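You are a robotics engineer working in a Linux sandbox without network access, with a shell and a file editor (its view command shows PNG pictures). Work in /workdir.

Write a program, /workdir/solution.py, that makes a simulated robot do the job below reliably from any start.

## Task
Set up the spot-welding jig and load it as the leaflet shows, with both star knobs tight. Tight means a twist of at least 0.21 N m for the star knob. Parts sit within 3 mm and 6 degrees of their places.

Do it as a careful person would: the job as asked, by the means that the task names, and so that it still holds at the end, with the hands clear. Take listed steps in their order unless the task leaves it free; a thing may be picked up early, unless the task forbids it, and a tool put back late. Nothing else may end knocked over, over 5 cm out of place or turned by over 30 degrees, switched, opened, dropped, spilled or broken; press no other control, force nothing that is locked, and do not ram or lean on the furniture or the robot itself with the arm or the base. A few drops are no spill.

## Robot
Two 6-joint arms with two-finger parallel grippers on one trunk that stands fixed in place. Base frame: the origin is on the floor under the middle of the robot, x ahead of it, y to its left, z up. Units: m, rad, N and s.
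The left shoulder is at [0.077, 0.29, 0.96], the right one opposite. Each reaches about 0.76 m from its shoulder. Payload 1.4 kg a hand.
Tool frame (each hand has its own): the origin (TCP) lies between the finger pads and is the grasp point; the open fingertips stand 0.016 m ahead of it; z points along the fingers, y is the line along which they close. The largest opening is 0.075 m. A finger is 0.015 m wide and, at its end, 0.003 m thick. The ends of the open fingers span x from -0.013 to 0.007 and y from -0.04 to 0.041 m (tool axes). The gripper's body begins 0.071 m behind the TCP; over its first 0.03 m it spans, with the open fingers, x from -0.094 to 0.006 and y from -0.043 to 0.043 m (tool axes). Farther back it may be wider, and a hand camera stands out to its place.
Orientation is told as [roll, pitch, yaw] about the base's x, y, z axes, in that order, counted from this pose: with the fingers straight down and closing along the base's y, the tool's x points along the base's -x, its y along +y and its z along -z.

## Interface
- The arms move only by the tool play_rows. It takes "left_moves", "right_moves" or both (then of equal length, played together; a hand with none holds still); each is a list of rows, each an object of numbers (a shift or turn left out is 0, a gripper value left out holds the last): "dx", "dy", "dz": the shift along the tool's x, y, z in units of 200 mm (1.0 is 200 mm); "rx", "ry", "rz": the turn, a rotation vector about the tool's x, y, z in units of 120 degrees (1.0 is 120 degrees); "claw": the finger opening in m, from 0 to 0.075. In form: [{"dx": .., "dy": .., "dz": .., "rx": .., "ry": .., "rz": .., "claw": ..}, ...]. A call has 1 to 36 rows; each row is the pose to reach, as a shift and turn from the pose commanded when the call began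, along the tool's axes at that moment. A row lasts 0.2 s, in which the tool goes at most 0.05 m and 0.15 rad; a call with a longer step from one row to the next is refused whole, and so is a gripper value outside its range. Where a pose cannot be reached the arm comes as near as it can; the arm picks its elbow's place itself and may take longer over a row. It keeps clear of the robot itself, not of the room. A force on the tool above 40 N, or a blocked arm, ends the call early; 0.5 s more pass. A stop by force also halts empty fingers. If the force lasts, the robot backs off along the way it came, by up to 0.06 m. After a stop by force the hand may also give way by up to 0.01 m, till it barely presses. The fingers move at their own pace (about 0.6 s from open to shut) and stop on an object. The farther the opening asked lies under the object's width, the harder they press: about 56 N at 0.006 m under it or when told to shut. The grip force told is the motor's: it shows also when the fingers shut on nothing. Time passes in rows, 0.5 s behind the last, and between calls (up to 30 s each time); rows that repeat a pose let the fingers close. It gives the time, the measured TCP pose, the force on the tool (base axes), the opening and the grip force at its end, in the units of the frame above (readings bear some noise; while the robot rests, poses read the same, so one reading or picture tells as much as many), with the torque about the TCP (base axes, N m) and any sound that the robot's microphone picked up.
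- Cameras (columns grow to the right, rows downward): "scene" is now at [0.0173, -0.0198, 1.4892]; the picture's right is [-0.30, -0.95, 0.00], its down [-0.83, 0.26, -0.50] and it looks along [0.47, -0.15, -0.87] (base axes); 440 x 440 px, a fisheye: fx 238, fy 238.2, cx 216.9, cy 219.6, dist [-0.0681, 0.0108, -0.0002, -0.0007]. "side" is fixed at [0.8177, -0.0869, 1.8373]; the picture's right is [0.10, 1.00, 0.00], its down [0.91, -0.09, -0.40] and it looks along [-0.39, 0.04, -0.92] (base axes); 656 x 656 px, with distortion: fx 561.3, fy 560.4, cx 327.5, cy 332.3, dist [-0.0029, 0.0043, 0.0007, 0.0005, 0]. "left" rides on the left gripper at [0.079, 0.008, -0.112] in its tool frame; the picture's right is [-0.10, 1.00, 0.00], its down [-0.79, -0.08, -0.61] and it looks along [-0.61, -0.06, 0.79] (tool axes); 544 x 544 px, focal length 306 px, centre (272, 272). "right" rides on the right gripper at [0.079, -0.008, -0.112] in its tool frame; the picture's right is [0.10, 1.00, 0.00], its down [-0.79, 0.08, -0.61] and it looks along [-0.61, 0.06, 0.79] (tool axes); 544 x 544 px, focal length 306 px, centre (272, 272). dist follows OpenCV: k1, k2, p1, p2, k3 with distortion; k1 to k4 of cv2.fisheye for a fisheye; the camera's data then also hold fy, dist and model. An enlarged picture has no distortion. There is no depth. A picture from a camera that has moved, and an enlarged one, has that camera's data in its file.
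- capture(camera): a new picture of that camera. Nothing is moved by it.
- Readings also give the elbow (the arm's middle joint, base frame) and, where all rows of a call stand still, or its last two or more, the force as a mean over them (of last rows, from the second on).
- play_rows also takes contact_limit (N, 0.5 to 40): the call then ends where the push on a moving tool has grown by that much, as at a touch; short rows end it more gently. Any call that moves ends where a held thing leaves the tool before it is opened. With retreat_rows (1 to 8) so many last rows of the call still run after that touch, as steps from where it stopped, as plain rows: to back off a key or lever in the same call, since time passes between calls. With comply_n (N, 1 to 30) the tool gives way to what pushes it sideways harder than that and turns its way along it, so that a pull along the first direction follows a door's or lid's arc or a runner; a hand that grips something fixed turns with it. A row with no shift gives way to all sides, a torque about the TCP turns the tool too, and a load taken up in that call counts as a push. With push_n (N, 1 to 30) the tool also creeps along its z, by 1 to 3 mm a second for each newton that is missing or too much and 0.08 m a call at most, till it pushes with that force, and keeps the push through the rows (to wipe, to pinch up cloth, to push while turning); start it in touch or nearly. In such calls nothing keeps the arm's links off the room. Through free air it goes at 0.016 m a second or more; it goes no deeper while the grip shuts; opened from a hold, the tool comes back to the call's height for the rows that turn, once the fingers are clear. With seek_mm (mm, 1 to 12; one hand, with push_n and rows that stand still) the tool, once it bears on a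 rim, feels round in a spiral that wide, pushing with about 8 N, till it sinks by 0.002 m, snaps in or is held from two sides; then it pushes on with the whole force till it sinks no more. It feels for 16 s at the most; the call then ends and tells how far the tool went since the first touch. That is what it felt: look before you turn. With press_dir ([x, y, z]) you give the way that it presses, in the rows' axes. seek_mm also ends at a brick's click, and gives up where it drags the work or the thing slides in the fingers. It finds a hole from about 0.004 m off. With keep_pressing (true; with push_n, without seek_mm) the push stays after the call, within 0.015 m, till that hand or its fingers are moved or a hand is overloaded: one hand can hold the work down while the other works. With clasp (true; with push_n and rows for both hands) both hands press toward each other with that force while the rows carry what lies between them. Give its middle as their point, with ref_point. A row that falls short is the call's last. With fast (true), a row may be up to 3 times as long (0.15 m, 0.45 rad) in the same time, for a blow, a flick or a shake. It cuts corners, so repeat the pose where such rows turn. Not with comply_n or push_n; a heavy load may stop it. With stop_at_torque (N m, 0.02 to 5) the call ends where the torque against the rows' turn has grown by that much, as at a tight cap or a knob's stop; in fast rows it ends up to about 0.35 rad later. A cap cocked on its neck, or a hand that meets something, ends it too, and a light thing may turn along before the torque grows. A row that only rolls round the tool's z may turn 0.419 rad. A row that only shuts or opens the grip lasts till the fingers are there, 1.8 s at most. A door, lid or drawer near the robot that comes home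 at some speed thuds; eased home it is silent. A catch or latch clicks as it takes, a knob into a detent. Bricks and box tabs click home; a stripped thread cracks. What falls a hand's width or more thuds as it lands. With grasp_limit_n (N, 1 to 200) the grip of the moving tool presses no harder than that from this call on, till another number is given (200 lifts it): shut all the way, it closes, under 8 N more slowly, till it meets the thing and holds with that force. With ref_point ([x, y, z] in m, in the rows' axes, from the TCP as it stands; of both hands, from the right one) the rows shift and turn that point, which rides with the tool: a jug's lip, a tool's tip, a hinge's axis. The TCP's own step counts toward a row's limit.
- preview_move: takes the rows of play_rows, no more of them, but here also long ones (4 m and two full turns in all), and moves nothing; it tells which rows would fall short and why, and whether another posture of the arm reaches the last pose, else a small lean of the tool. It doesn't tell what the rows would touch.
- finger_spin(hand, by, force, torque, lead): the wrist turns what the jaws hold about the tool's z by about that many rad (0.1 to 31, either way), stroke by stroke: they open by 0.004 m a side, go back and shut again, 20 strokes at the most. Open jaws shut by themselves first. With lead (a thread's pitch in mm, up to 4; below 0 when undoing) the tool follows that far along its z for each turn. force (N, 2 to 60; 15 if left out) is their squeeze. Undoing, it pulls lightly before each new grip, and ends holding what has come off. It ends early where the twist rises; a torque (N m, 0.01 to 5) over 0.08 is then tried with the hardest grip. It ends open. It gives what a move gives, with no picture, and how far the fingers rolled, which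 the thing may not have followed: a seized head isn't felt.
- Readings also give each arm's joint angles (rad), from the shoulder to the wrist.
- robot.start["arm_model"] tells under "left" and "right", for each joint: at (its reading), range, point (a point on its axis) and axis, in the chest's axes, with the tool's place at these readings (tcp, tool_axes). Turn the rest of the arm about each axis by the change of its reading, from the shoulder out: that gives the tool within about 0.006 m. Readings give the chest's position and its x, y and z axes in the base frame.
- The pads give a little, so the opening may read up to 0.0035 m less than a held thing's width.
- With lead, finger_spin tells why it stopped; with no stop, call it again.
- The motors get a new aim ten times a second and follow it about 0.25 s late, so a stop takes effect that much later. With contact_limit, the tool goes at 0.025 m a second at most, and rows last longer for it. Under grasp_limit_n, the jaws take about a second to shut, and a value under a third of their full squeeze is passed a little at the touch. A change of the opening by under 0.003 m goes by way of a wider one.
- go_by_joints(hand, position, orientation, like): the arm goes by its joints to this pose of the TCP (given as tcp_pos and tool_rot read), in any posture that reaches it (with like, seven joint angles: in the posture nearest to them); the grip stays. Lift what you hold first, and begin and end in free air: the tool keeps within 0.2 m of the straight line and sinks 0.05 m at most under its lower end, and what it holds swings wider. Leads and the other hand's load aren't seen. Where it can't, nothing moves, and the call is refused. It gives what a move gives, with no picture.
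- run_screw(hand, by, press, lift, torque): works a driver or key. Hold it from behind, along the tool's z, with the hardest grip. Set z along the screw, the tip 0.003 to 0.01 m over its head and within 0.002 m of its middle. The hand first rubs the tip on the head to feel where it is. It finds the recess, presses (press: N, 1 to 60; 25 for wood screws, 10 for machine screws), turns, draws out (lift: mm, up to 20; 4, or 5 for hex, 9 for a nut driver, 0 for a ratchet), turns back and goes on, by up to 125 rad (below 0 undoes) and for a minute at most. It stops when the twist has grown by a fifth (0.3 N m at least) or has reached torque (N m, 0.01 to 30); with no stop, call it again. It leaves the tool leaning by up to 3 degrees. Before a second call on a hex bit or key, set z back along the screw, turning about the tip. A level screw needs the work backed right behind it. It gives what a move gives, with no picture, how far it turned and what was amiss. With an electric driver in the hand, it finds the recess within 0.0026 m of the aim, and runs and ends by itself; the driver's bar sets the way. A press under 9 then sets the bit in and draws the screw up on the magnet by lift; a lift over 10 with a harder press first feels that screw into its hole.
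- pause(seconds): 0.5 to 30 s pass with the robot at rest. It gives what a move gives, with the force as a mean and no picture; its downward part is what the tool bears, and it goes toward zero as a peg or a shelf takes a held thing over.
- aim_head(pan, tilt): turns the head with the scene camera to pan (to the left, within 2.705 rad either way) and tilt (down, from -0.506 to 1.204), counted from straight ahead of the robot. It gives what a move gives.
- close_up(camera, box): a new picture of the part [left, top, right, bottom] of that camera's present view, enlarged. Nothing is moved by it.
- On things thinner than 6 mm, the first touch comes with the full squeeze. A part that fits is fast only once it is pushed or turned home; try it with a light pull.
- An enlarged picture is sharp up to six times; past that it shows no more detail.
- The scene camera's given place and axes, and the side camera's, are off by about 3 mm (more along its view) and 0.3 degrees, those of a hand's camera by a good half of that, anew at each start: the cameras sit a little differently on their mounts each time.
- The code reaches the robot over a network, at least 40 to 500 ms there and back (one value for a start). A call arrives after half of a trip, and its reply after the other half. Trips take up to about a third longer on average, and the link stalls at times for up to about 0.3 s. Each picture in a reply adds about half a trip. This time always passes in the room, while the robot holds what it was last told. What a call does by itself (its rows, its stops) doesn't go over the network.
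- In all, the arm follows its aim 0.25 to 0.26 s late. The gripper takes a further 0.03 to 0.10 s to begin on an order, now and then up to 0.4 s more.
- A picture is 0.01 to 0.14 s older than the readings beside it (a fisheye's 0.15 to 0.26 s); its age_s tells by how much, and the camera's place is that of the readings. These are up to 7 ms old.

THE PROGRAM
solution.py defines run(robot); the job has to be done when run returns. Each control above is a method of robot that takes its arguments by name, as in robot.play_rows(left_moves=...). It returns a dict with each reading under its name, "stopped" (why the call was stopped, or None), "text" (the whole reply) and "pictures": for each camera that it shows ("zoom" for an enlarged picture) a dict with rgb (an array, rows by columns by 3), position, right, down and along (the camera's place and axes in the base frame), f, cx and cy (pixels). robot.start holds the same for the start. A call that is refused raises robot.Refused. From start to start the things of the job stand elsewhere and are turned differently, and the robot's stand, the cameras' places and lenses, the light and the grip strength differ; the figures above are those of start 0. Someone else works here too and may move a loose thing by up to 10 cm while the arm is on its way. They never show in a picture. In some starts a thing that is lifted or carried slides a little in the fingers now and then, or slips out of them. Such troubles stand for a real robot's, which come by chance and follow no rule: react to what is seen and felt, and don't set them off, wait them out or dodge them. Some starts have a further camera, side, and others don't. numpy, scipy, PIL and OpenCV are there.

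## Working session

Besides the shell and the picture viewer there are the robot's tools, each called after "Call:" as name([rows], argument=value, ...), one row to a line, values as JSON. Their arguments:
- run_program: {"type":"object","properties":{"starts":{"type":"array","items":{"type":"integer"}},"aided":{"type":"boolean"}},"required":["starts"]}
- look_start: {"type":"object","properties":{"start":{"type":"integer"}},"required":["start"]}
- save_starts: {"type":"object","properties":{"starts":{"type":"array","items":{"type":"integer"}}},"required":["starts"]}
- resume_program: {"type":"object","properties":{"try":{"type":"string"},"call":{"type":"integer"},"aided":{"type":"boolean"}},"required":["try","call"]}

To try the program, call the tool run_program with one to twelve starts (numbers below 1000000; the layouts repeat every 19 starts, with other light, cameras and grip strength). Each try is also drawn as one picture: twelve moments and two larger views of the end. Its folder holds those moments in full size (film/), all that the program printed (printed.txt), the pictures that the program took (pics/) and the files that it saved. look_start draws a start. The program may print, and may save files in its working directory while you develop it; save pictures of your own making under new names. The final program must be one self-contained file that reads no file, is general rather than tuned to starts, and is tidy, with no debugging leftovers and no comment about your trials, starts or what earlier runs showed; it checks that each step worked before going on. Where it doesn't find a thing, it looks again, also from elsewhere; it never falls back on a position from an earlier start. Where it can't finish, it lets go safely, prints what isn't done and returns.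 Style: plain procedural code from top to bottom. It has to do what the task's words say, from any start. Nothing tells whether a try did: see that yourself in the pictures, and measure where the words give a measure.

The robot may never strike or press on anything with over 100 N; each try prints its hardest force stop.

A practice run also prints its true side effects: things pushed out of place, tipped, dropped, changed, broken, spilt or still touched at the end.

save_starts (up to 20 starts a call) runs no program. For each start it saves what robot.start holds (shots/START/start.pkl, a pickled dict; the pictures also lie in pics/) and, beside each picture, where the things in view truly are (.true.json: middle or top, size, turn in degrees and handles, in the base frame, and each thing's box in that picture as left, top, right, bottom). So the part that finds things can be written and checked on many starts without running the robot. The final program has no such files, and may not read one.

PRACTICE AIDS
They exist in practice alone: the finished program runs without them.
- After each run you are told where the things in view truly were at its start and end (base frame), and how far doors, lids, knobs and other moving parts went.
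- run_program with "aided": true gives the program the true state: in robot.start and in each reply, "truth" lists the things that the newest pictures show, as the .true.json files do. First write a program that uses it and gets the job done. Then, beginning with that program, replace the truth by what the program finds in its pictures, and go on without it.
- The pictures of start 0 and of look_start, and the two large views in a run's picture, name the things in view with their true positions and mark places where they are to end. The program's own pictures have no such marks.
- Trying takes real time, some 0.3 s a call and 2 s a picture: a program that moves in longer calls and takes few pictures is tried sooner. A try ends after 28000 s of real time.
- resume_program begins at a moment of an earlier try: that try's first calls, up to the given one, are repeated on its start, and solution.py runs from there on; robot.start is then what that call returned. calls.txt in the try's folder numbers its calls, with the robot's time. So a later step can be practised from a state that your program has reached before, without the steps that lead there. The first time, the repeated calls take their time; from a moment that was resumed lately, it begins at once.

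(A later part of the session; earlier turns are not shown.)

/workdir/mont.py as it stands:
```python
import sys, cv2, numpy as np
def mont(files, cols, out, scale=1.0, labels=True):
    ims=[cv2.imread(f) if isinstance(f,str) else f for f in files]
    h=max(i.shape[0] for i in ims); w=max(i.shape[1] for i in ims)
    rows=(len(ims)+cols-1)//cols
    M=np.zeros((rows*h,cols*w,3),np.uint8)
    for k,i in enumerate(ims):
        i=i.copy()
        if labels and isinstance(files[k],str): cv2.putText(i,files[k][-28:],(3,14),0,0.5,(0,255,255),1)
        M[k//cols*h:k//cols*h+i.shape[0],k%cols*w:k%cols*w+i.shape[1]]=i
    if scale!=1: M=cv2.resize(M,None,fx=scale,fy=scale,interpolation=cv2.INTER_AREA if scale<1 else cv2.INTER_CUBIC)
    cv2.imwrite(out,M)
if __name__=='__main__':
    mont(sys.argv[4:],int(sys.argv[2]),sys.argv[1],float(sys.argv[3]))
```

View /workdir/v/a.png

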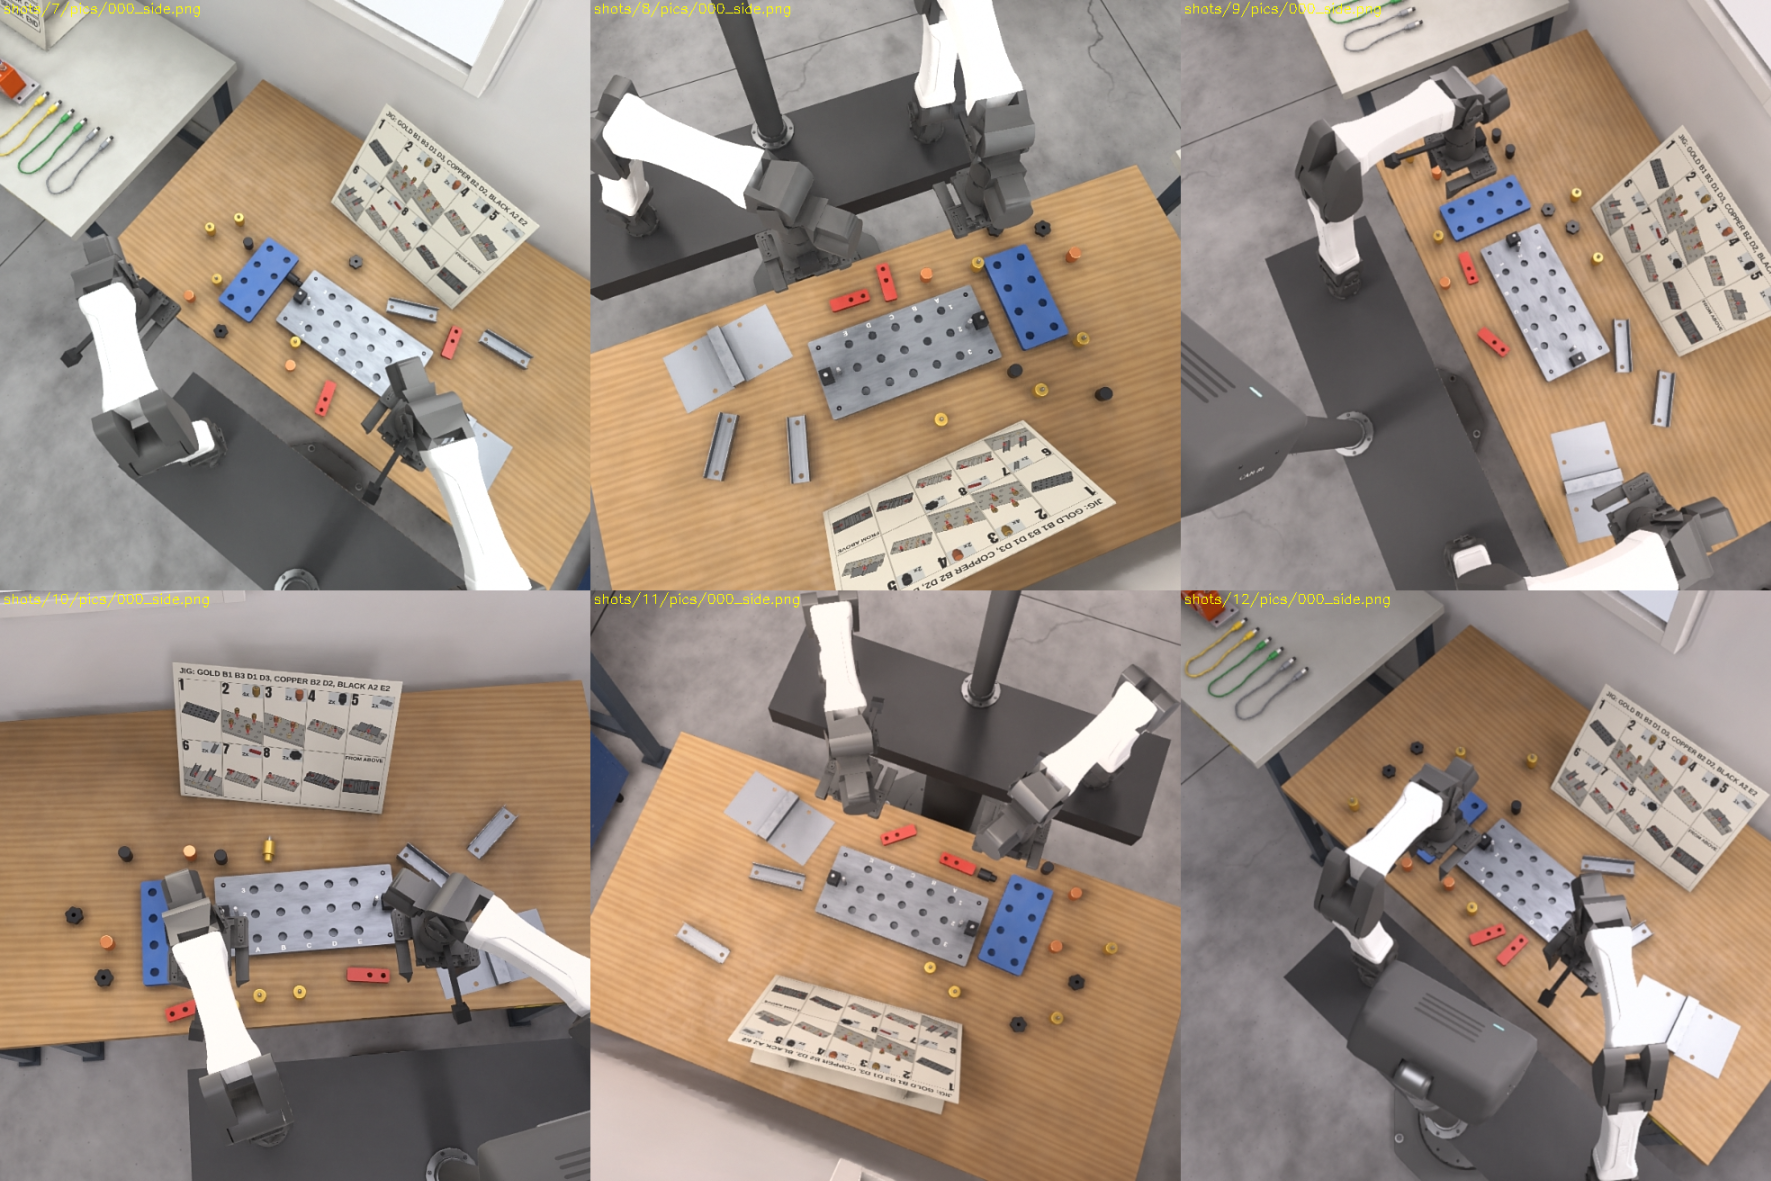

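View /workdir/v/b.png

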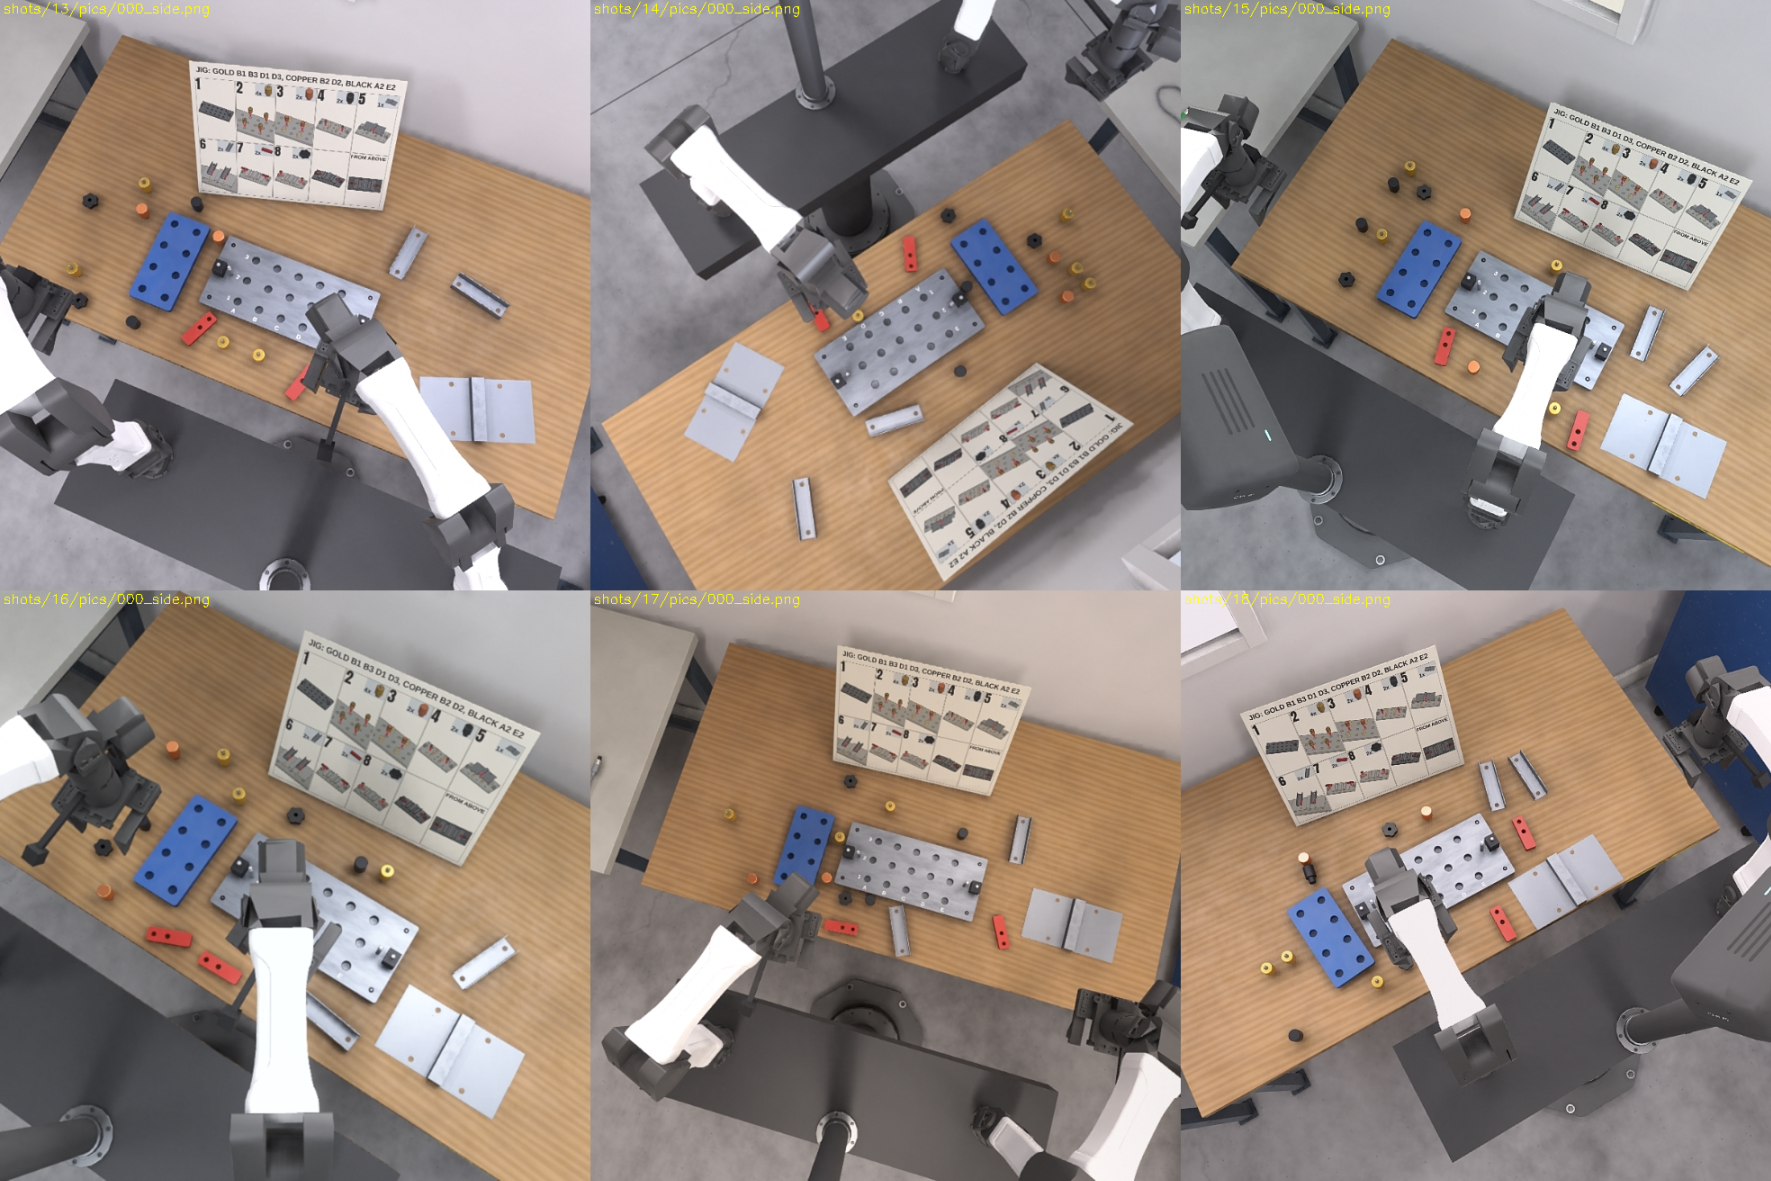

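```bash
cd /workdir; cat > lst.py <<'E'
import json,glob,pickle
import numpy as np
for s in range(19):
    seen={}
    for f in glob.glob(f'shots/{s}/pics/*.true.json'):
        for t in json.load(open(f))['things']:
            seen[(t['name'],tuple(t['centre']))]=t
    d=pickle.load(open(f'shots/{s}/start.pkl','rb'))
    print(s,len(seen),'chest',d['chest position'],d['chest axes'][0],'L',d['left_tcp_pos'],'R',d['right_tcp_pos'],d['head pan, tilt'],list(d['pictures']))
    print('   '+'; '.join(f"{k[0].split()[0][:4]} {t['centre'][0]:.3f},{t['centre'][1]:.3f}"+(f",{t['centre'][2]:.3f}" if k[0][:4] in('blue','ribb') or t['tilt'] else '')+(f" y{t['yaw']:.0f}" if 'post' not in k[0][-4:] and 'knob' not in k[0] or t['tilt'] else '')+(f" TILT{t['tilt']}" if t['tilt'] else '') for k,t in sorted(seen.items())))
E
python3 lst.py
cat > solution.py <<'E'
import numpy as np
def run(robot):
    x0,y0,x1,y1=255,50,535,215
    robot.close_up(camera="side", box=[255,0,535,280])
    for i in range(3):
      for j in range(2):
        robot.close_up(camera="side", box=[260+i*80,60+j*60,370+i*80,170+j*60])
    robot.close_up(camera="side", box=[160,250,270,360])
    robot.close_up(camera="side", box=[205,215,315,325])
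    robot.close_up(camera="side", box=[325,275,435,385])
    robot.close_up(camera="side", box=[440,220,590,370])
    robot.close_up(camera="side", box=[410,320,560,470])
    robot.close_up(camera="side", box=[150,350,310,510])
E
```

```text
0 16 chest [-0.0002, -0.0001, 0.96] [1.0, 0.0, 0.0] L [0.3108, 0.1226, 0.9859] R [0.3053, -0.1439, 0.9887] [-0.302, 1.052] ['scene', 'right', 'left', 'side']
   back 0.462,0.296; back 0.654,0.095; blue 0.440,0.175,0.749 y-90; clam 0.318,-0.246 y58; clam 0.593,-0.202 y-109; loca 0.542,0.330; loca 0.566,0.112; loca 0.581,0.031; loca 0.649,0.195; rest 0.330,-0.120; rest 0.585,0.269; ribb 0.354,-0.441,0.750 y106; star 0.273,0.124; star 0.277,0.236; stee 0.488,-0.500 y-173; stee 0.553,-0.334 y-60
1 16 chest [-0.0001, 0.0002, 0.96] [1.0, 0.0, 0.0] L [0.2776, 0.4112, 0.9844] R [0.3969, -0.301, 0.8842] [0.44, 0.946] ['scene', 'right', 'left', 'side']
   back 0.287,0.565; back 0.331,0.397; blue 0.440,0.475,0.749 y-90; clam 0.310,0.314 y-24; clam 0.318,0.106 y113; loca 0.389,0.551; loca 0.430,0.634; loca 0.606,0.186; loca 0.689,0.440; rest 0.297,0.211; rest 0.518,0.392; ribb 0.387,-0.246,0.750 y92; star 0.285,0.461; star 0.546,0.583; stee 0.532,-0.142 y23; stee 0.652,0.009 y2
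2 16 chest [-0.0, -0.0001, 0.9599] [1.0, 0.0, 0.0] L [0.2833, 0.4251, 0.9857] R [0.2713, 0.0128, 0.9847] [-0.108, 1.201] ['scene', 'right', 'left', 'side']
   back 0.289,0.487; back 0.295,0.544; blue 0.440,0.475,0.749 y-90; clam 0.294,0.094 y98; clam 0.317,0.288 y-82; loca 0.269,0.360; loca 0.335,0.383; loca 0.382,0.636; loca 0.645,0.566; rest 0.306,0.202; rest 0.621,0.380; ribb 0.377,-0.132,0.750 y-103; star 0.511,0.671; star 0.611,0.489; stee 0.613,-0.108 y-139; stee 0.615,0.123 y-162
3 16 chest [-0.0001, 0.0001, 0.96] [1.0, 0.0, 0.0] L [0.2399, 0.4932, 0.9842] R [0.2691, -0.054, 0.9858] [-0.396, 1.201] ['scene', 'right', 'left', 'side']
   back 0.405,0.489; back 0.413,0.191; blue 0.440,0.275,0.749 y-90; clam 0.314,-0.163 y-122; clam 0.319,0.016 y98; loca 0.292,0.349; loca 0.429,0.409; loca 0.590,0.204; loca 0.611,0.288; rest 0.335,0.188; rest 0.368,0.363; ribb 0.359,-0.375,0.750 y92; star 0.478,0.408; star 0.545,0.454; stee 0.472,-0.273 y178; stee 0.594,-0.324 y-41
4 16 chest [0.0, 0.0, 0.9599] [1.0, 0.0, 0.0] L [0.2935, 0.2679, 1.0267] R [0.269, -0.0416, 0.986] [0.058, 1.201] ['scene', 'right', 'left', 'side']
   back 0.280,0.538; back 0.589,0.458; blue 0.440,0.325,0.749 y-90; clam 0.312,0.137 y-32; clam 0.322,-0.150 y57; loca 0.299,0.335; loca 0.314,0.236; loca 0.605,0.144; loca 0.606,0.052; rest 0.432,0.250,0.752 y-5 TILT90; rest 0.435,0.415; ribb 0.362,-0.333,0.750 y-97; star 0.418,0.512; star 0.490,0.442; stee 0.522,-0.368 y35; stee 0.569,-0.218 y51
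5 16 chest [0.0001, 0.0, 0.96] [1.0, 0.0, 0.0] L [0.294, 0.2667, 0.9852] R [0.2707, -0.0281, 0.9858] [0.508, 1.201] ['scene', 'right', 'left', 'side']
   back 0.293,0.375; back 0.473,0.303,0.753 y0 TILT90; blue 0.440,0.375,0.749 y-90; clam 0.329,0.120 y-99; clam 0.631,0.155 y-77; loca 0.319,0.230; loca 0.559,0.191; loca 0.563,0.063; loca 0.629,0.439; rest 0.349,0.510; rest 0.499,0.506; ribb 0.387,-0.231,0.750 y104; star 0.279,0.314; star 0.439,0.503; stee 0.581,-0.191 y-71; stee 0.638,-0.325 y151
6 16 chest [0.0001, 0.0, 0.96] [1.0, 0.0, 0.0] L [0.3194, 0.3825, 1.0116] R [0.2735, -0.0026, 0.9854] [-0.094, 0.887] ['scene', 'right', 'left', 'side']
   back 0.339,0.307; back 0.373,0.608; blue 0.490,0.425,0.749 y-90; clam 0.352,0.125 y-15; clam 0.366,0.058 y7; loca 0.366,0.189; loca 0.400,0.562; loca 0.403,0.242; loca 0.654,0.576; rest 0.655,0.423; rest 0.657,0.300; ribb 0.396,-0.187,0.750 y-89; star 0.339,0.469; star 0.593,0.538; stee 0.562,-0.241 y39; stee 0.635,-0.119 y-116
7 16 chest [0.0001, -0.0, 0.9599] [1.0, 0.0, 0.0] L [0.1575, 0.5381, 0.9844] R [0.2708, 0.0344, 0.9855] [0.672, 0.737] ['scene', 'right', 'left', 'side']
   back 0.298,0.582; back 0.308,0.279; blue 0.440,0.476,0.749 y-90; clam 0.299,0.169 y-165; clam 0.591,-0.001 y11; loca 0.360,0.303; loca 0.372,0.553; loca 0.470,0.656; loca 0.535,0.613; rest 0.490,0.401,0.752 y-2 TILT90; rest 0.496,0.552; ribb 0.401,-0.128,0.750 y-90; star 0.277,0.469; star 0.623,0.305; stee 0.601,0.119 y23; stee 0.652,-0.115 y-177
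8 16 chest [0.0, 0.0001, 0.9601] [1.0, 0.0, 0.0] L [0.2856, 0.273, 0.9846] R [0.2708, -0.0267, 0.9855] [0.384, 1.187] ['scene', 'right', 'left', 'side']
   back 0.331,0.198; back 0.396,0.503; blue 0.440,0.375,0.749 y-90; clam 0.310,0.118 y174; clam 0.321,0.032 y88; loca 0.346,0.306; loca 0.566,0.436; loca 0.614,0.115; loca 0.629,0.316; rest 0.578,0.286; rest 0.679,0.429; ribb 0.346,-0.239,0.750 y-81; star 0.279,0.380; star 0.315,0.476; stee 0.512,-0.295 y60; stee 0.568,-0.158 y76
9 16 chest [0.0002, 0.0002, 0.96] [1.0, 0.0, 0.0] L [0.3352, 0.3772, 0.9853] R [0.3165, -0.3481, 0.9805] [0.48, 1.127] ['scene', 'right', 'left', 'side']
   back 0.265,0.234; back 0.368,0.509; blue 0.440,0.375,0.749 y-90; clam 0.309,0.061 y-67; clam 0.334,0.251 y-96; loca 0.300,0.347; loca 0.325,0.583; loca 0.620,0.131; loca 0.655,0.302; rest 0.551,0.539; rest 0.563,0.482; ribb 0.368,-0.310,0.750 y-103; star 0.579,0.302; star 0.612,0.234; stee 0.575,-0.077 y-27; stee 0.599,-0.223 y143
10 16 chest [0.0001, -0.0002, 0.9599] [1.0, 0.0, 0.0] L [0.2865, 0.3694, 0.9848] R [0.2716, 0.0179, 0.9861] [0.176, 0.707] ['scene', 'right', 'left', 'side']
   back 0.421,0.590; back 0.594,0.422; blue 0.440,0.475,0.749 y-90; clam 0.284,0.444 y104; clam 0.322,0.090 y-97; loca 0.279,0.354; loca 0.294,0.302; loca 0.295,0.226; loca 0.596,0.264,0.753 y82 TILT90; rest 0.580,0.361; rest 0.602,0.552; ribb 0.347,-0.158,0.750 y-80; star 0.357,0.601; star 0.487,0.659; stee 0.528,-0.049 y135; stee 0.597,-0.196 y43
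11 16 chest [-0.0, -0.0001, 0.9602] [1.0, 0.0, 0.0] L [0.2897, 0.1622, 0.9851] R [0.3015, -0.1393, 1.0157] [0.129, 0.846] ['scene', 'right', 'left', 'side']
   back 0.304,0.352; back 0.433,0.347; blue 0.412,0.253,0.749 y-93; clam 0.306,-0.065 y-50; clam 0.323,0.085 y-93; loca 0.395,0.460; loca 0.573,0.106; loca 0.579,0.393; loca 0.603,0.173; rest 0.269,0.277; rest 0.328,0.158,0.752 y-3 TILT90; ribb 0.362,-0.342,0.750 y-104; star 0.488,0.416; star 0.618,0.325; stee 0.497,-0.288 y-173; stee 0.695,-0.384 y170
12 16 chest [0.0002, -0.0, 0.9602] [1.0, 0.0, 0.0] L [0.2709, 0.3477, 0.9848] R [0.2728, 0.0009, 0.9861] [0.225, 0.862] ['scene', 'right', 'left', 'side']
   back 0.296,0.456; back 0.326,0.350; blue 0.440,0.475,0.749 y-90; clam 0.300,0.207 y-26; clam 0.312,0.141 y-2; loca 0.317,0.270; loca 0.322,0.665; loca 0.601,0.570; loca 0.706,0.426; rest 0.295,0.571; rest 0.582,0.368; ribb 0.432,-0.239,0.750 y-77; star 0.450,0.674; star 0.546,0.670; stee 0.502,-0.038 y-106; stee 0.617,0.109 y36
13 16 chest [-0.0, -0.0001, 0.96] [1.0, 0.0, 0.0] L [0.1598, 0.545, 1.0297] R [0.2703, 0.0317, 0.9855] [0.044, 1.033] ['scene', 'right', 'left', 'side']
   back 0.519,0.576; back 0.524,0.393; blue 0.440,0.475,0.749 y-90; clam 0.303,0.109 y-17; clam 0.326,0.353 y-24; loca 0.315,0.289; loca 0.317,0.210; loca 0.339,0.653; loca 0.578,0.599; rest 0.283,0.482; rest 0.580,0.472; ribb 0.388,-0.245,0.750 y110; star 0.284,0.617; star 0.502,0.704; stee 0.619,-0.177 y166; stee 0.657,-0.002 y82
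14 16 chest [-0.0002, -0.0, 0.9602] [1.0, 0.0, 0.0] L [0.2786, 0.4439, 0.983] R [0.3252, -0.2217, 0.9852] [-0.358, 0.85] ['scene', 'right', 'left', 'side']
   back 0.551,0.245; back 0.640,0.214; blue 0.490,0.125,0.749 y-90; clam 0.355,-0.271 y175; clam 0.358,-0.017 y-30; loca 0.414,-0.197; loca 0.487,0.332; loca 0.600,0.271; loca 0.644,0.274; rest 0.495,0.041; rest 0.641,-0.080; ribb 0.414,-0.529,0.750 y-61; star 0.332,0.109; star 0.494,0.239; stee 0.648,-0.259 y-17; stee 0.694,-0.522 y65
15 16 chest [-0.0, -0.0001, 0.96] [1.0, 0.0, 0.0] L [0.3086, 0.377, 0.9823] R [0.2936, -0.2634, 0.9849] [-0.536, 0.981] ['scene', 'right', 'left', 'side']
   back 0.298,-0.140; back 0.594,0.046; blue 0.440,0.075,0.749 y-90; clam 0.292,-0.391 y-171; clam 0.314,-0.061 y14; loca 0.303,-0.327; loca 0.461,0.182; loca 0.584,-0.188; loca 0.637,0.214; rest 0.462,0.237; rest 0.582,0.226; ribb 0.352,-0.559,0.750 y-87; star 0.339,0.203; star 0.606,0.161; stee 0.526,-0.551 y73; stee 0.553,-0.427 y-85
16 16 chest [0.0, 0.0, 0.9601] [1.0, 0.0, 0.0] L [0.335, 0.2097, 0.9855] R [0.3087, -0.1224, 0.9849] [-0.199, 1.201] ['scene', 'right', 'left', 'side']
   back 0.287,0.246; back 0.596,0.313; blue 0.440,0.175,0.749 y-90; clam 0.283,0.103 y113; clam 0.285,-0.008 y92; loca 0.327,-0.111; loca 0.581,0.146; loca 0.598,-0.174; loca 0.636,0.219; rest 0.438,0.271; rest 0.586,-0.125; ribb 0.382,-0.430,0.750 y-90; star 0.358,0.311; star 0.611,0.035; stee 0.308,-0.220 y-8; stee 0.551,-0.410 y66
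17 16 chest [-0.0, 0.0, 0.9598] [1.0, 0.0, 0.0] L [0.2768, 0.1889, 1.013] R [0.2928, -0.4144, 0.9826] [0.253, 0.99] ['scene', 'right', 'left', 'side']
   back 0.429,0.370; back 0.482,0.195; blue 0.540,0.275,0.749 y-90; clam 0.377,0.128 y-84; clam 0.475,-0.255 y-154; loca 0.384,0.238; loca 0.569,0.478; loca 0.589,0.194; loca 0.701,0.096; rest 0.459,0.077; rest 0.684,-0.097; ribb 0.542,-0.423,0.750 y89; star 0.448,0.139; star 0.744,0.214; stee 0.408,-0.012 y-66; stee 0.718,-0.244 y93
18 16 chest [-0.0, -0.0001, 0.96] [1.0, 0.0, 0.0] L [0.2693, 0.2894, 1.0058] R [0.3113, -0.365, 0.9818] [0.279, 0.871] ['scene', 'right', 'left', 'side']
   back 0.597,0.131; back 0.633,0.422; blue 0.449,0.451,0.749 y-84; clam 0.290,0.106 y-1; clam 0.451,-0.043 y-6; loca 0.305,0.405; loca 0.324,0.241; loca 0.446,0.597; loca 0.448,0.548; rest 0.291,0.605; rest 0.600,0.428,0.752 y82 TILT90; ribb 0.307,-0.068,0.750 y-89; star 0.318,0.334; star 0.608,0.222; stee 0.573,-0.124 y-90; stee 0.593,-0.038 y75
```

Call:
run_program(starts=[5])

```text
start 5: the program ran to its end; ended at 2 s after 13 calls; force stops 0; side effects: none; picture: runs/003_start5/film.png
truly, at the start (base frame, m): locating post middle [0.319, 0.23, 0.768], turned 103.0 degrees; locating post middle [0.559, 0.191, 0.768], turned 116.0 degrees; locating post middle [0.563, 0.063, 0.768], turned -156.0 degrees; locating post middle [0.629, 0.439, 0.768], turned 29.0 degrees; rest post middle [0.499, 0.506, 0.761], turned 160.0 degrees; rest post middle [0.349, 0.51, 0.761], turned -150.0 degrees; backing post middle [0.293, 0.375, 0.761], turned -89.0 degrees; backing post middle [0.473, 0.303, 0.753], turned 0.0 degrees; ribbed panel middle [0.387, -0.231, 0.75], turned 104.0 degrees; steel channel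 middle [0.581, -0.191, 0.751], turned -71.0 degrees; clamp strap middle [0.631, 0.155, 0.746], turned -77.0 degrees; steel channel middle [0.638, -0.325, 0.751], turned 151.0 degrees; clamp strap middle [0.329, 0.12, 0.746], turned -99.0 degrees; star knob middle [0.279, 0.314, 0.749], turned 12.0 degrees; star knob middle [0.439, 0.503, 0.749], turned 59.0 degrees; blue post holder middle [0.44, 0.375, 0.749], turned -90.0 degrees
truly, at the end (base frame, m): locating post middle [0.319, 0.23, 0.768], turned 103.0 degrees; locating post middle [0.559, 0.191, 0.768], turned 116.0 degrees; locating post middle [0.563, 0.063, 0.768], turned -156.0 degrees; locating post middle [0.629, 0.439, 0.768], turned 29.0 degrees; rest post middle [0.499, 0.506, 0.761], turned 160.0 degrees; rest post middle [0.349, 0.51, 0.761], turned -150.0 degrees; backing post middle [0.293, 0.375, 0.761], turned -89.0 degrees; backing post middle [0.473, 0.303, 0.753], turned 0.0 degrees; ribbed panel middle [0.387, -0.231, 0.75], turned 104.0 degrees; steel channel middle [0.581, -0.191, 0.751], turned -71.0 degrees; clamp strap middle [0.631, 0.155, 0.746], turned -77.0 degrees; steel channel middle [0.638, -0.325, 0.751], turned 151.0 degrees; clamp strap middle [0.329, 0.12, 0.746], turned -99.0 degrees; star knob middle [0.279, 0.314, 0.749], turned 12.0 degrees; star knob middle [0.439, 0.503, 0.749], turned 59.0 degrees; blue post holder middle [0.44, 0.375, 0.749], turned -90.0 degrees
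```

```bash
cd /workdir; ls runs/003_start5/pics; python3 mont.py v/a.png 3 1.0 runs/003_start5/pics/00{2,4,6,3,5,7}_zoom.png;  python3 mont.py v/b.png 3 1.0 runs/003_start5/pics/0{08,09,10,11,12,13}_zoom.png
```

```text
000_left.json
000_left.png
000_right.json
000_right.png
000_scene.json
000_scene.png
000_side.json
000_side.png
001_zoom.json
001_zoom.png
002_zoom.json
002_zoom.png
003_zoom.json
003_zoom.png
004_zoom.json
004_zoom.png
005_zoom.json
005_zoom.png
006_zoom.json
006_zoom.png
007_zoom.json
007_zoom.png
008_zoom.json
008_zoom.png
009_zoom.json
009_zoom.png
010_zoom.json
010_zoom.png
011_zoom.json
011_zoom.png
012_zoom.json
012_zoom.png
013_zoom.json
013_zoom.png
```

View /workdir/v/a.png

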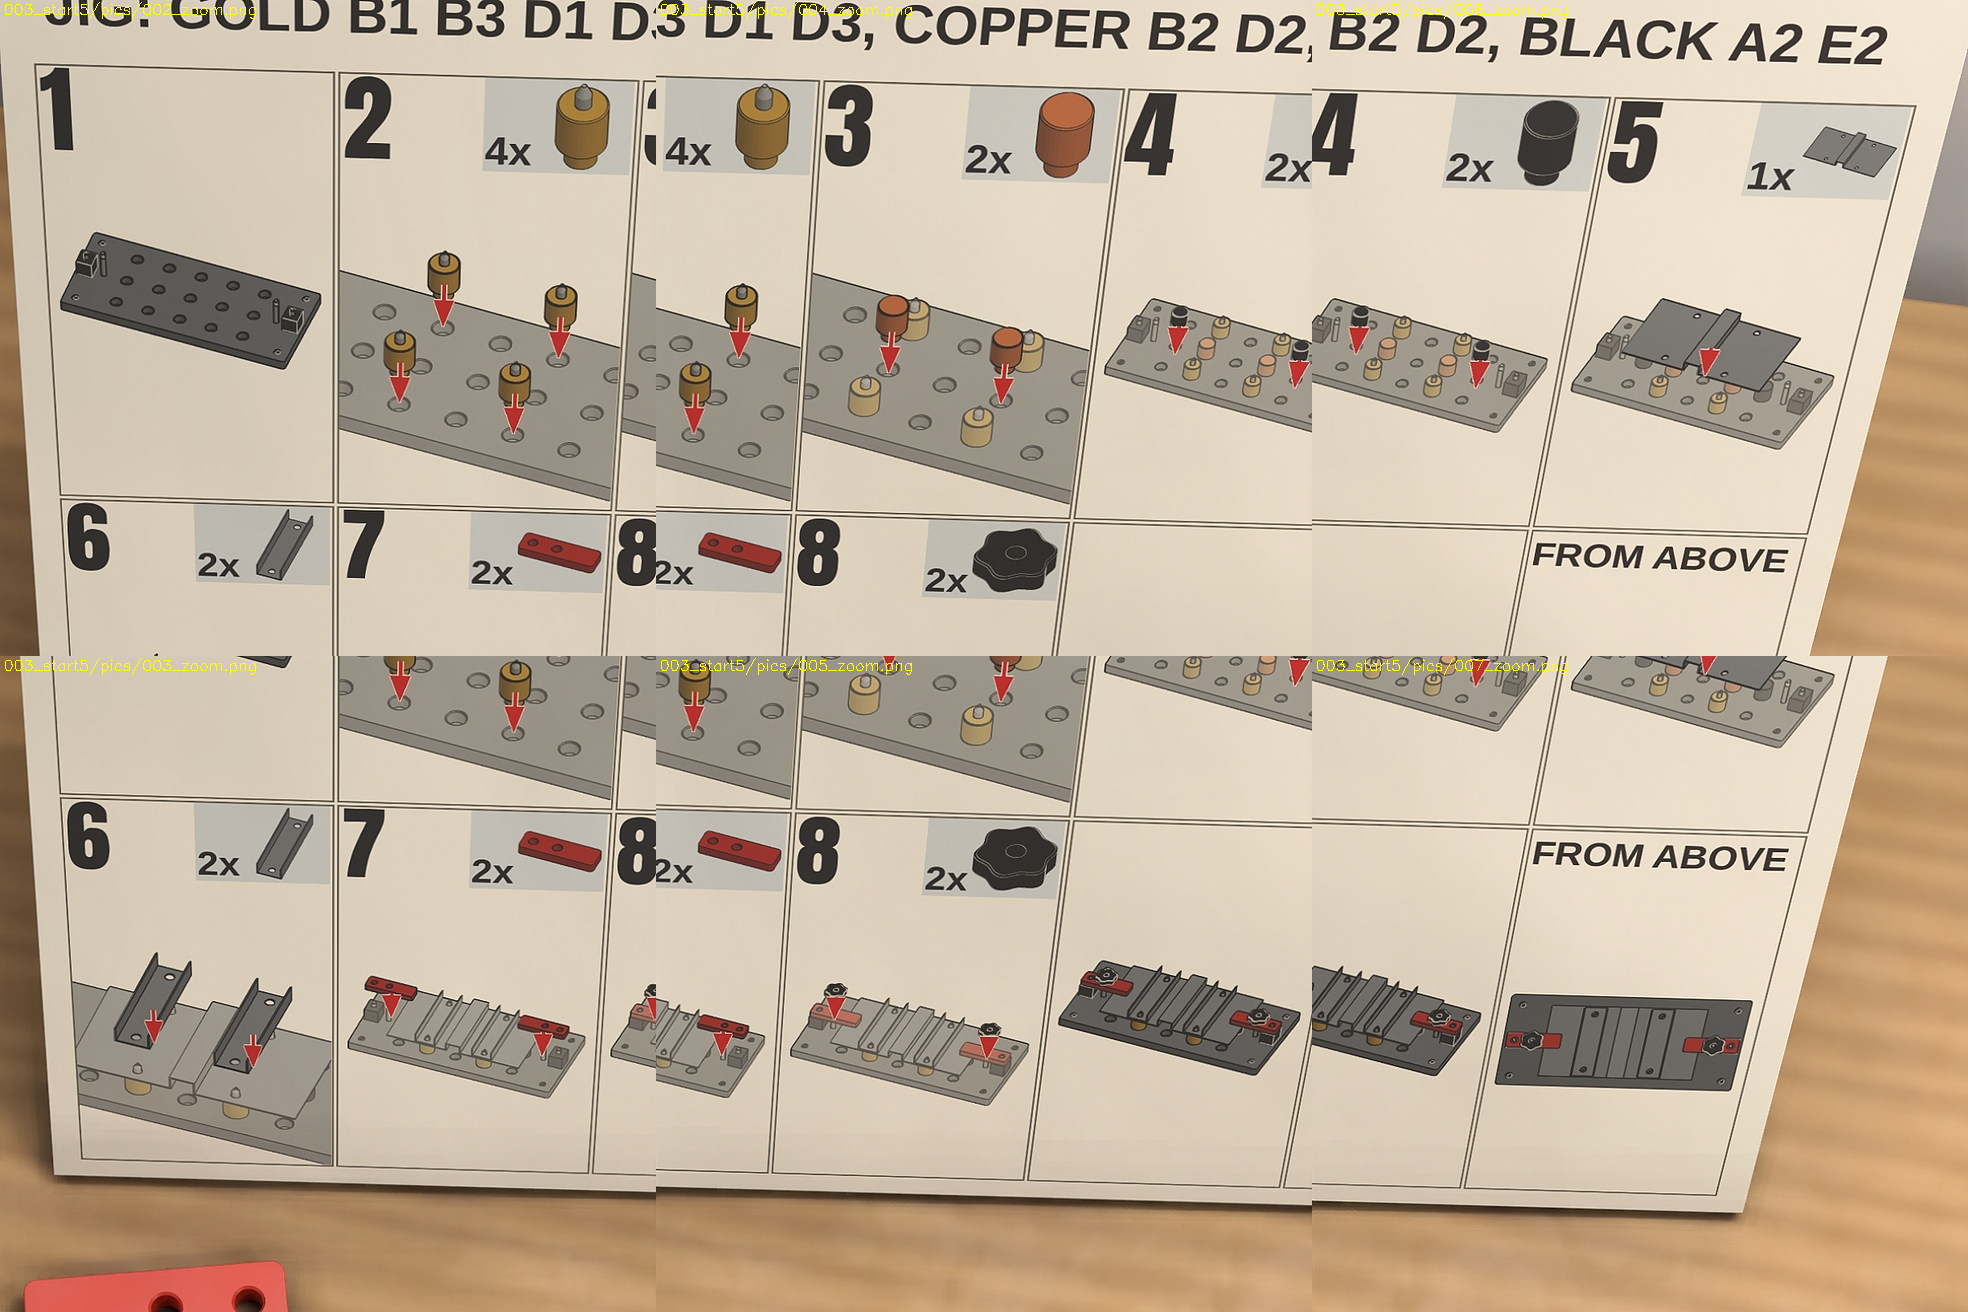

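View /workdir/v/b.png

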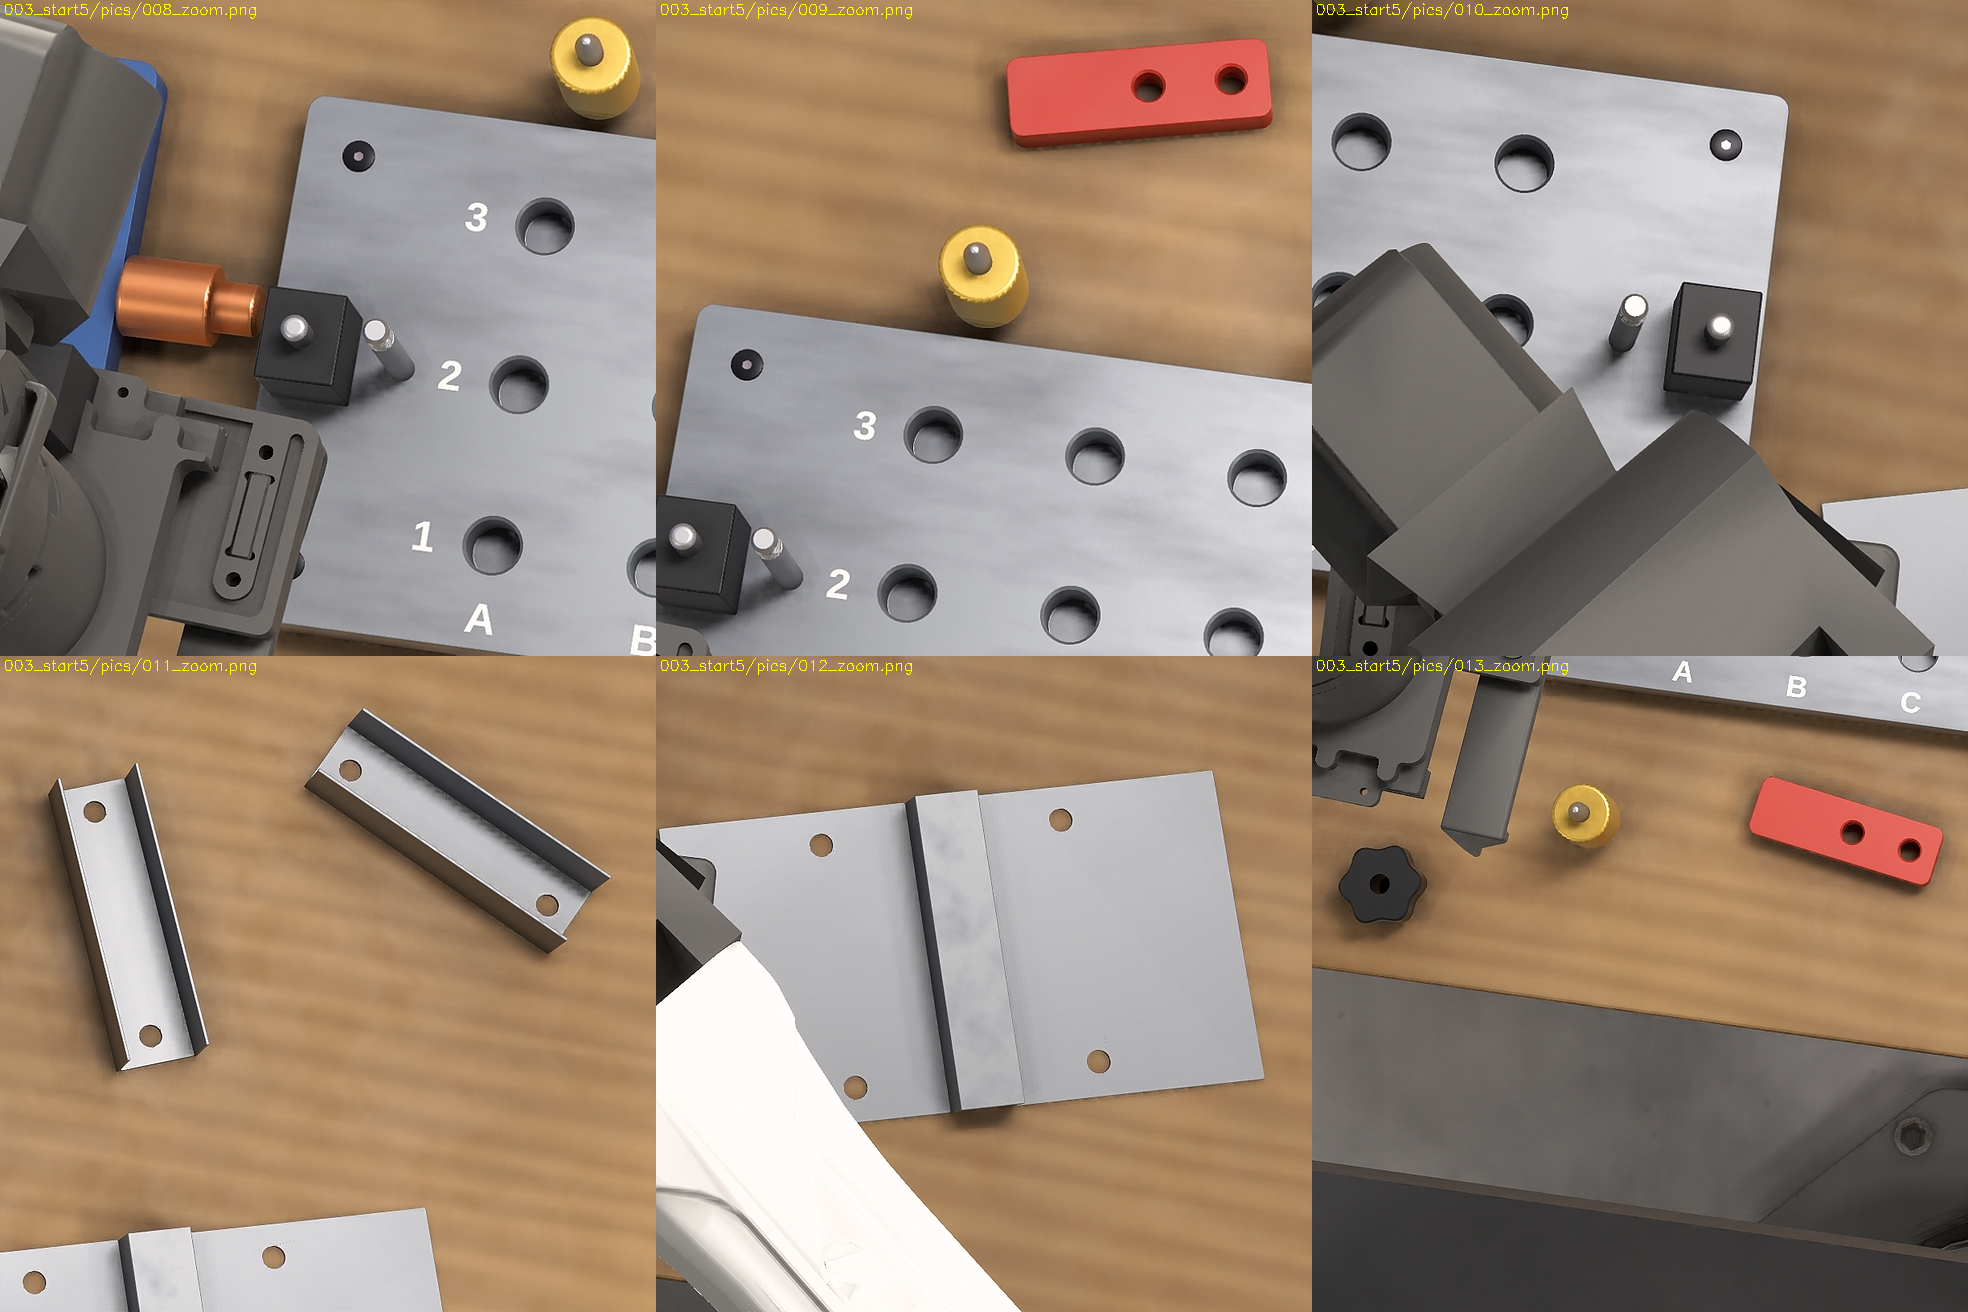

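```bash
cd /workdir; mkdir -p dev; cat > dev/base0.py <<'E'
import numpy as np, cv2, pickle, time
from scipy.spatial.transform import Rotation as Rot
R0=np.diag([-1.,1.,-1.])
def rpy2R(r): return Rot.from_euler('xyz',r).as_matrix()@R0
def R2rpy(R): return Rot.from_matrix(R@R0).as_euler('xyz')
def ori(yaw,pitch,roll=0.): return rpy2R([roll,-pitch,yaw])
S={}
LOG=[]
def note(tag,r):
    if 'left_tcp_pos' in r: S['r']=r
    d={k:v for k,v in r.items() if k not in('pictures',)}
    d['pics']={c:{a:b for a,b in p.items()} for c,p in r['pictures'].items()}
    d['tag']=tag; d['wall']=time.time(); d['read']={k:v for k,v in S['r'].items() if k not in ('pictures','text','truth','arm_model')}
    LOG.append(d); return r
def pose(h):
    r=S['r']; return np.array(r[h+'_tcp_pos']),rpy2R(r[h+'_tool_rot'])
def rows_for(h,dp,dR,step=0.04,claw=None,hold=0):
    p,R=pose(h)
    d=R.T@dp; w=R.T@Rot.from_matrix(dR).as_rotvec()
    n=int(max(1,np.ceil(np.linalg.norm(d)/step),np.ceil(np.linalg.norm(w)/0.13)))
    rows=[]
    for i in list(range(1,n+1))+[n]*hold:
        a=d*i/n/0.2; b=w*i/n/np.radians(120)
        row=dict(dx=a[0],dy=a[1],dz=a[2],rx=b[0],ry=b[1],rz=b[2])
        if claw is not None: row['claw']=claw
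        rows.append({k:float(v) for k,v in row.items()})
    return rows
def goto(robot,h,p,R,tag='goto',**kw):
    p0,R1=pose(h)
    kw2={k:kw.pop(k) for k in ('step','claw','hold') if k in kw}
    return note(tag,robot.play_rows(**{h+'_moves':rows_for(h,np.array(p)-p0,R@R1.T,**kw2)},**kw))
def save():
    pickle.dump(LOG,open('log.pkl','wb'))
E
cat dev/base0.py > solution.py; cat >> solution.py <<'E'
def run(robot):
    note('start',robot.start)
    hold=[t for t in robot.start['truth'] if t['name'].startswith('blue')][0]['centre']
    c=np.array([hold[0],hold[1]-0.275,0.755])
    rng=np.random.default_rng(1)
    park={'left':np.array([0.25,0.5,1.0]),'right':np.array([0.25,-0.5,1.0])}
    for h in park: goto(robot,h,park[h],ori(0,0))
    note('head',robot.aim_head(pan=float(np.arctan2(c[1],c[0])),tilt=1.05))
    note('scene',robot.capture(camera='scene'))
    note('scenez',robot.close_up(camera='scene',box=[155,160,275,280]))
    for h,sg in (('left',1),('right',-1)):
        b=np.array([0.06,0.3*sg])
        az=np.arctan2(*(c[:2]-b)[::-1])
        k=0
        while k<16:
            yaw=az*0.5+rng.uniform(-1,1); pitch=rng.uniform(-0.35,0.45); roll=rng.uniform(-0.25,0.25)
            R=ori(yaw,pitch,roll); dist=rng.uniform(0.25,0.42)
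            cam=np.array([0.079,0.008*sg,-0.112]); look=np.array([-0.45,0,0.89])
            p=c+np.array([0,0.04*sg,0])-R@look*dist-R@cam
            w=p+R@np.array([-0.044,0,-0.24])
            r=np.linalg.norm(w-np.array([b[0],b[1],0.96]))
            if p[2]<0.84 or r>0.5 or r<0.25 or p[0]<0.15 or abs(yaw-np.arctan2(*(w[:2]-b)[::-1]))>1.7: continue
            k+=1
            r=goto(robot,h,p,R,hold=2)
            print(h,np.round(p,3),np.round(pose(h)[0]-p,4),np.round(Rot.from_matrix(pose(h)[1]@R.T).as_rotvec(),3),r['stopped'])
            note('cal_'+h,robot.capture(camera=h))
        goto(robot,h,park[h],ori(0,0))
    h='left'
    goto(robot,h,[0.42,0.2,0.87],ori(0,0.2),hold=2)
    for ax in range(3):
        for d in [1,1,1,1,1,1,-1,-1,-1,-1,-1,-1,3,-3,3,-3]:
            p0,R=pose(h); dp=np.zeros(3); dp[ax]=d/1000
            r=goto(robot,h,p0+dp,R,hold=1)
            print(ax,d,np.round((pose(h)[0]-p0)*1000,1),r[h+'_force'],r['time'])
    save()
E
```

```text
(no output)
```

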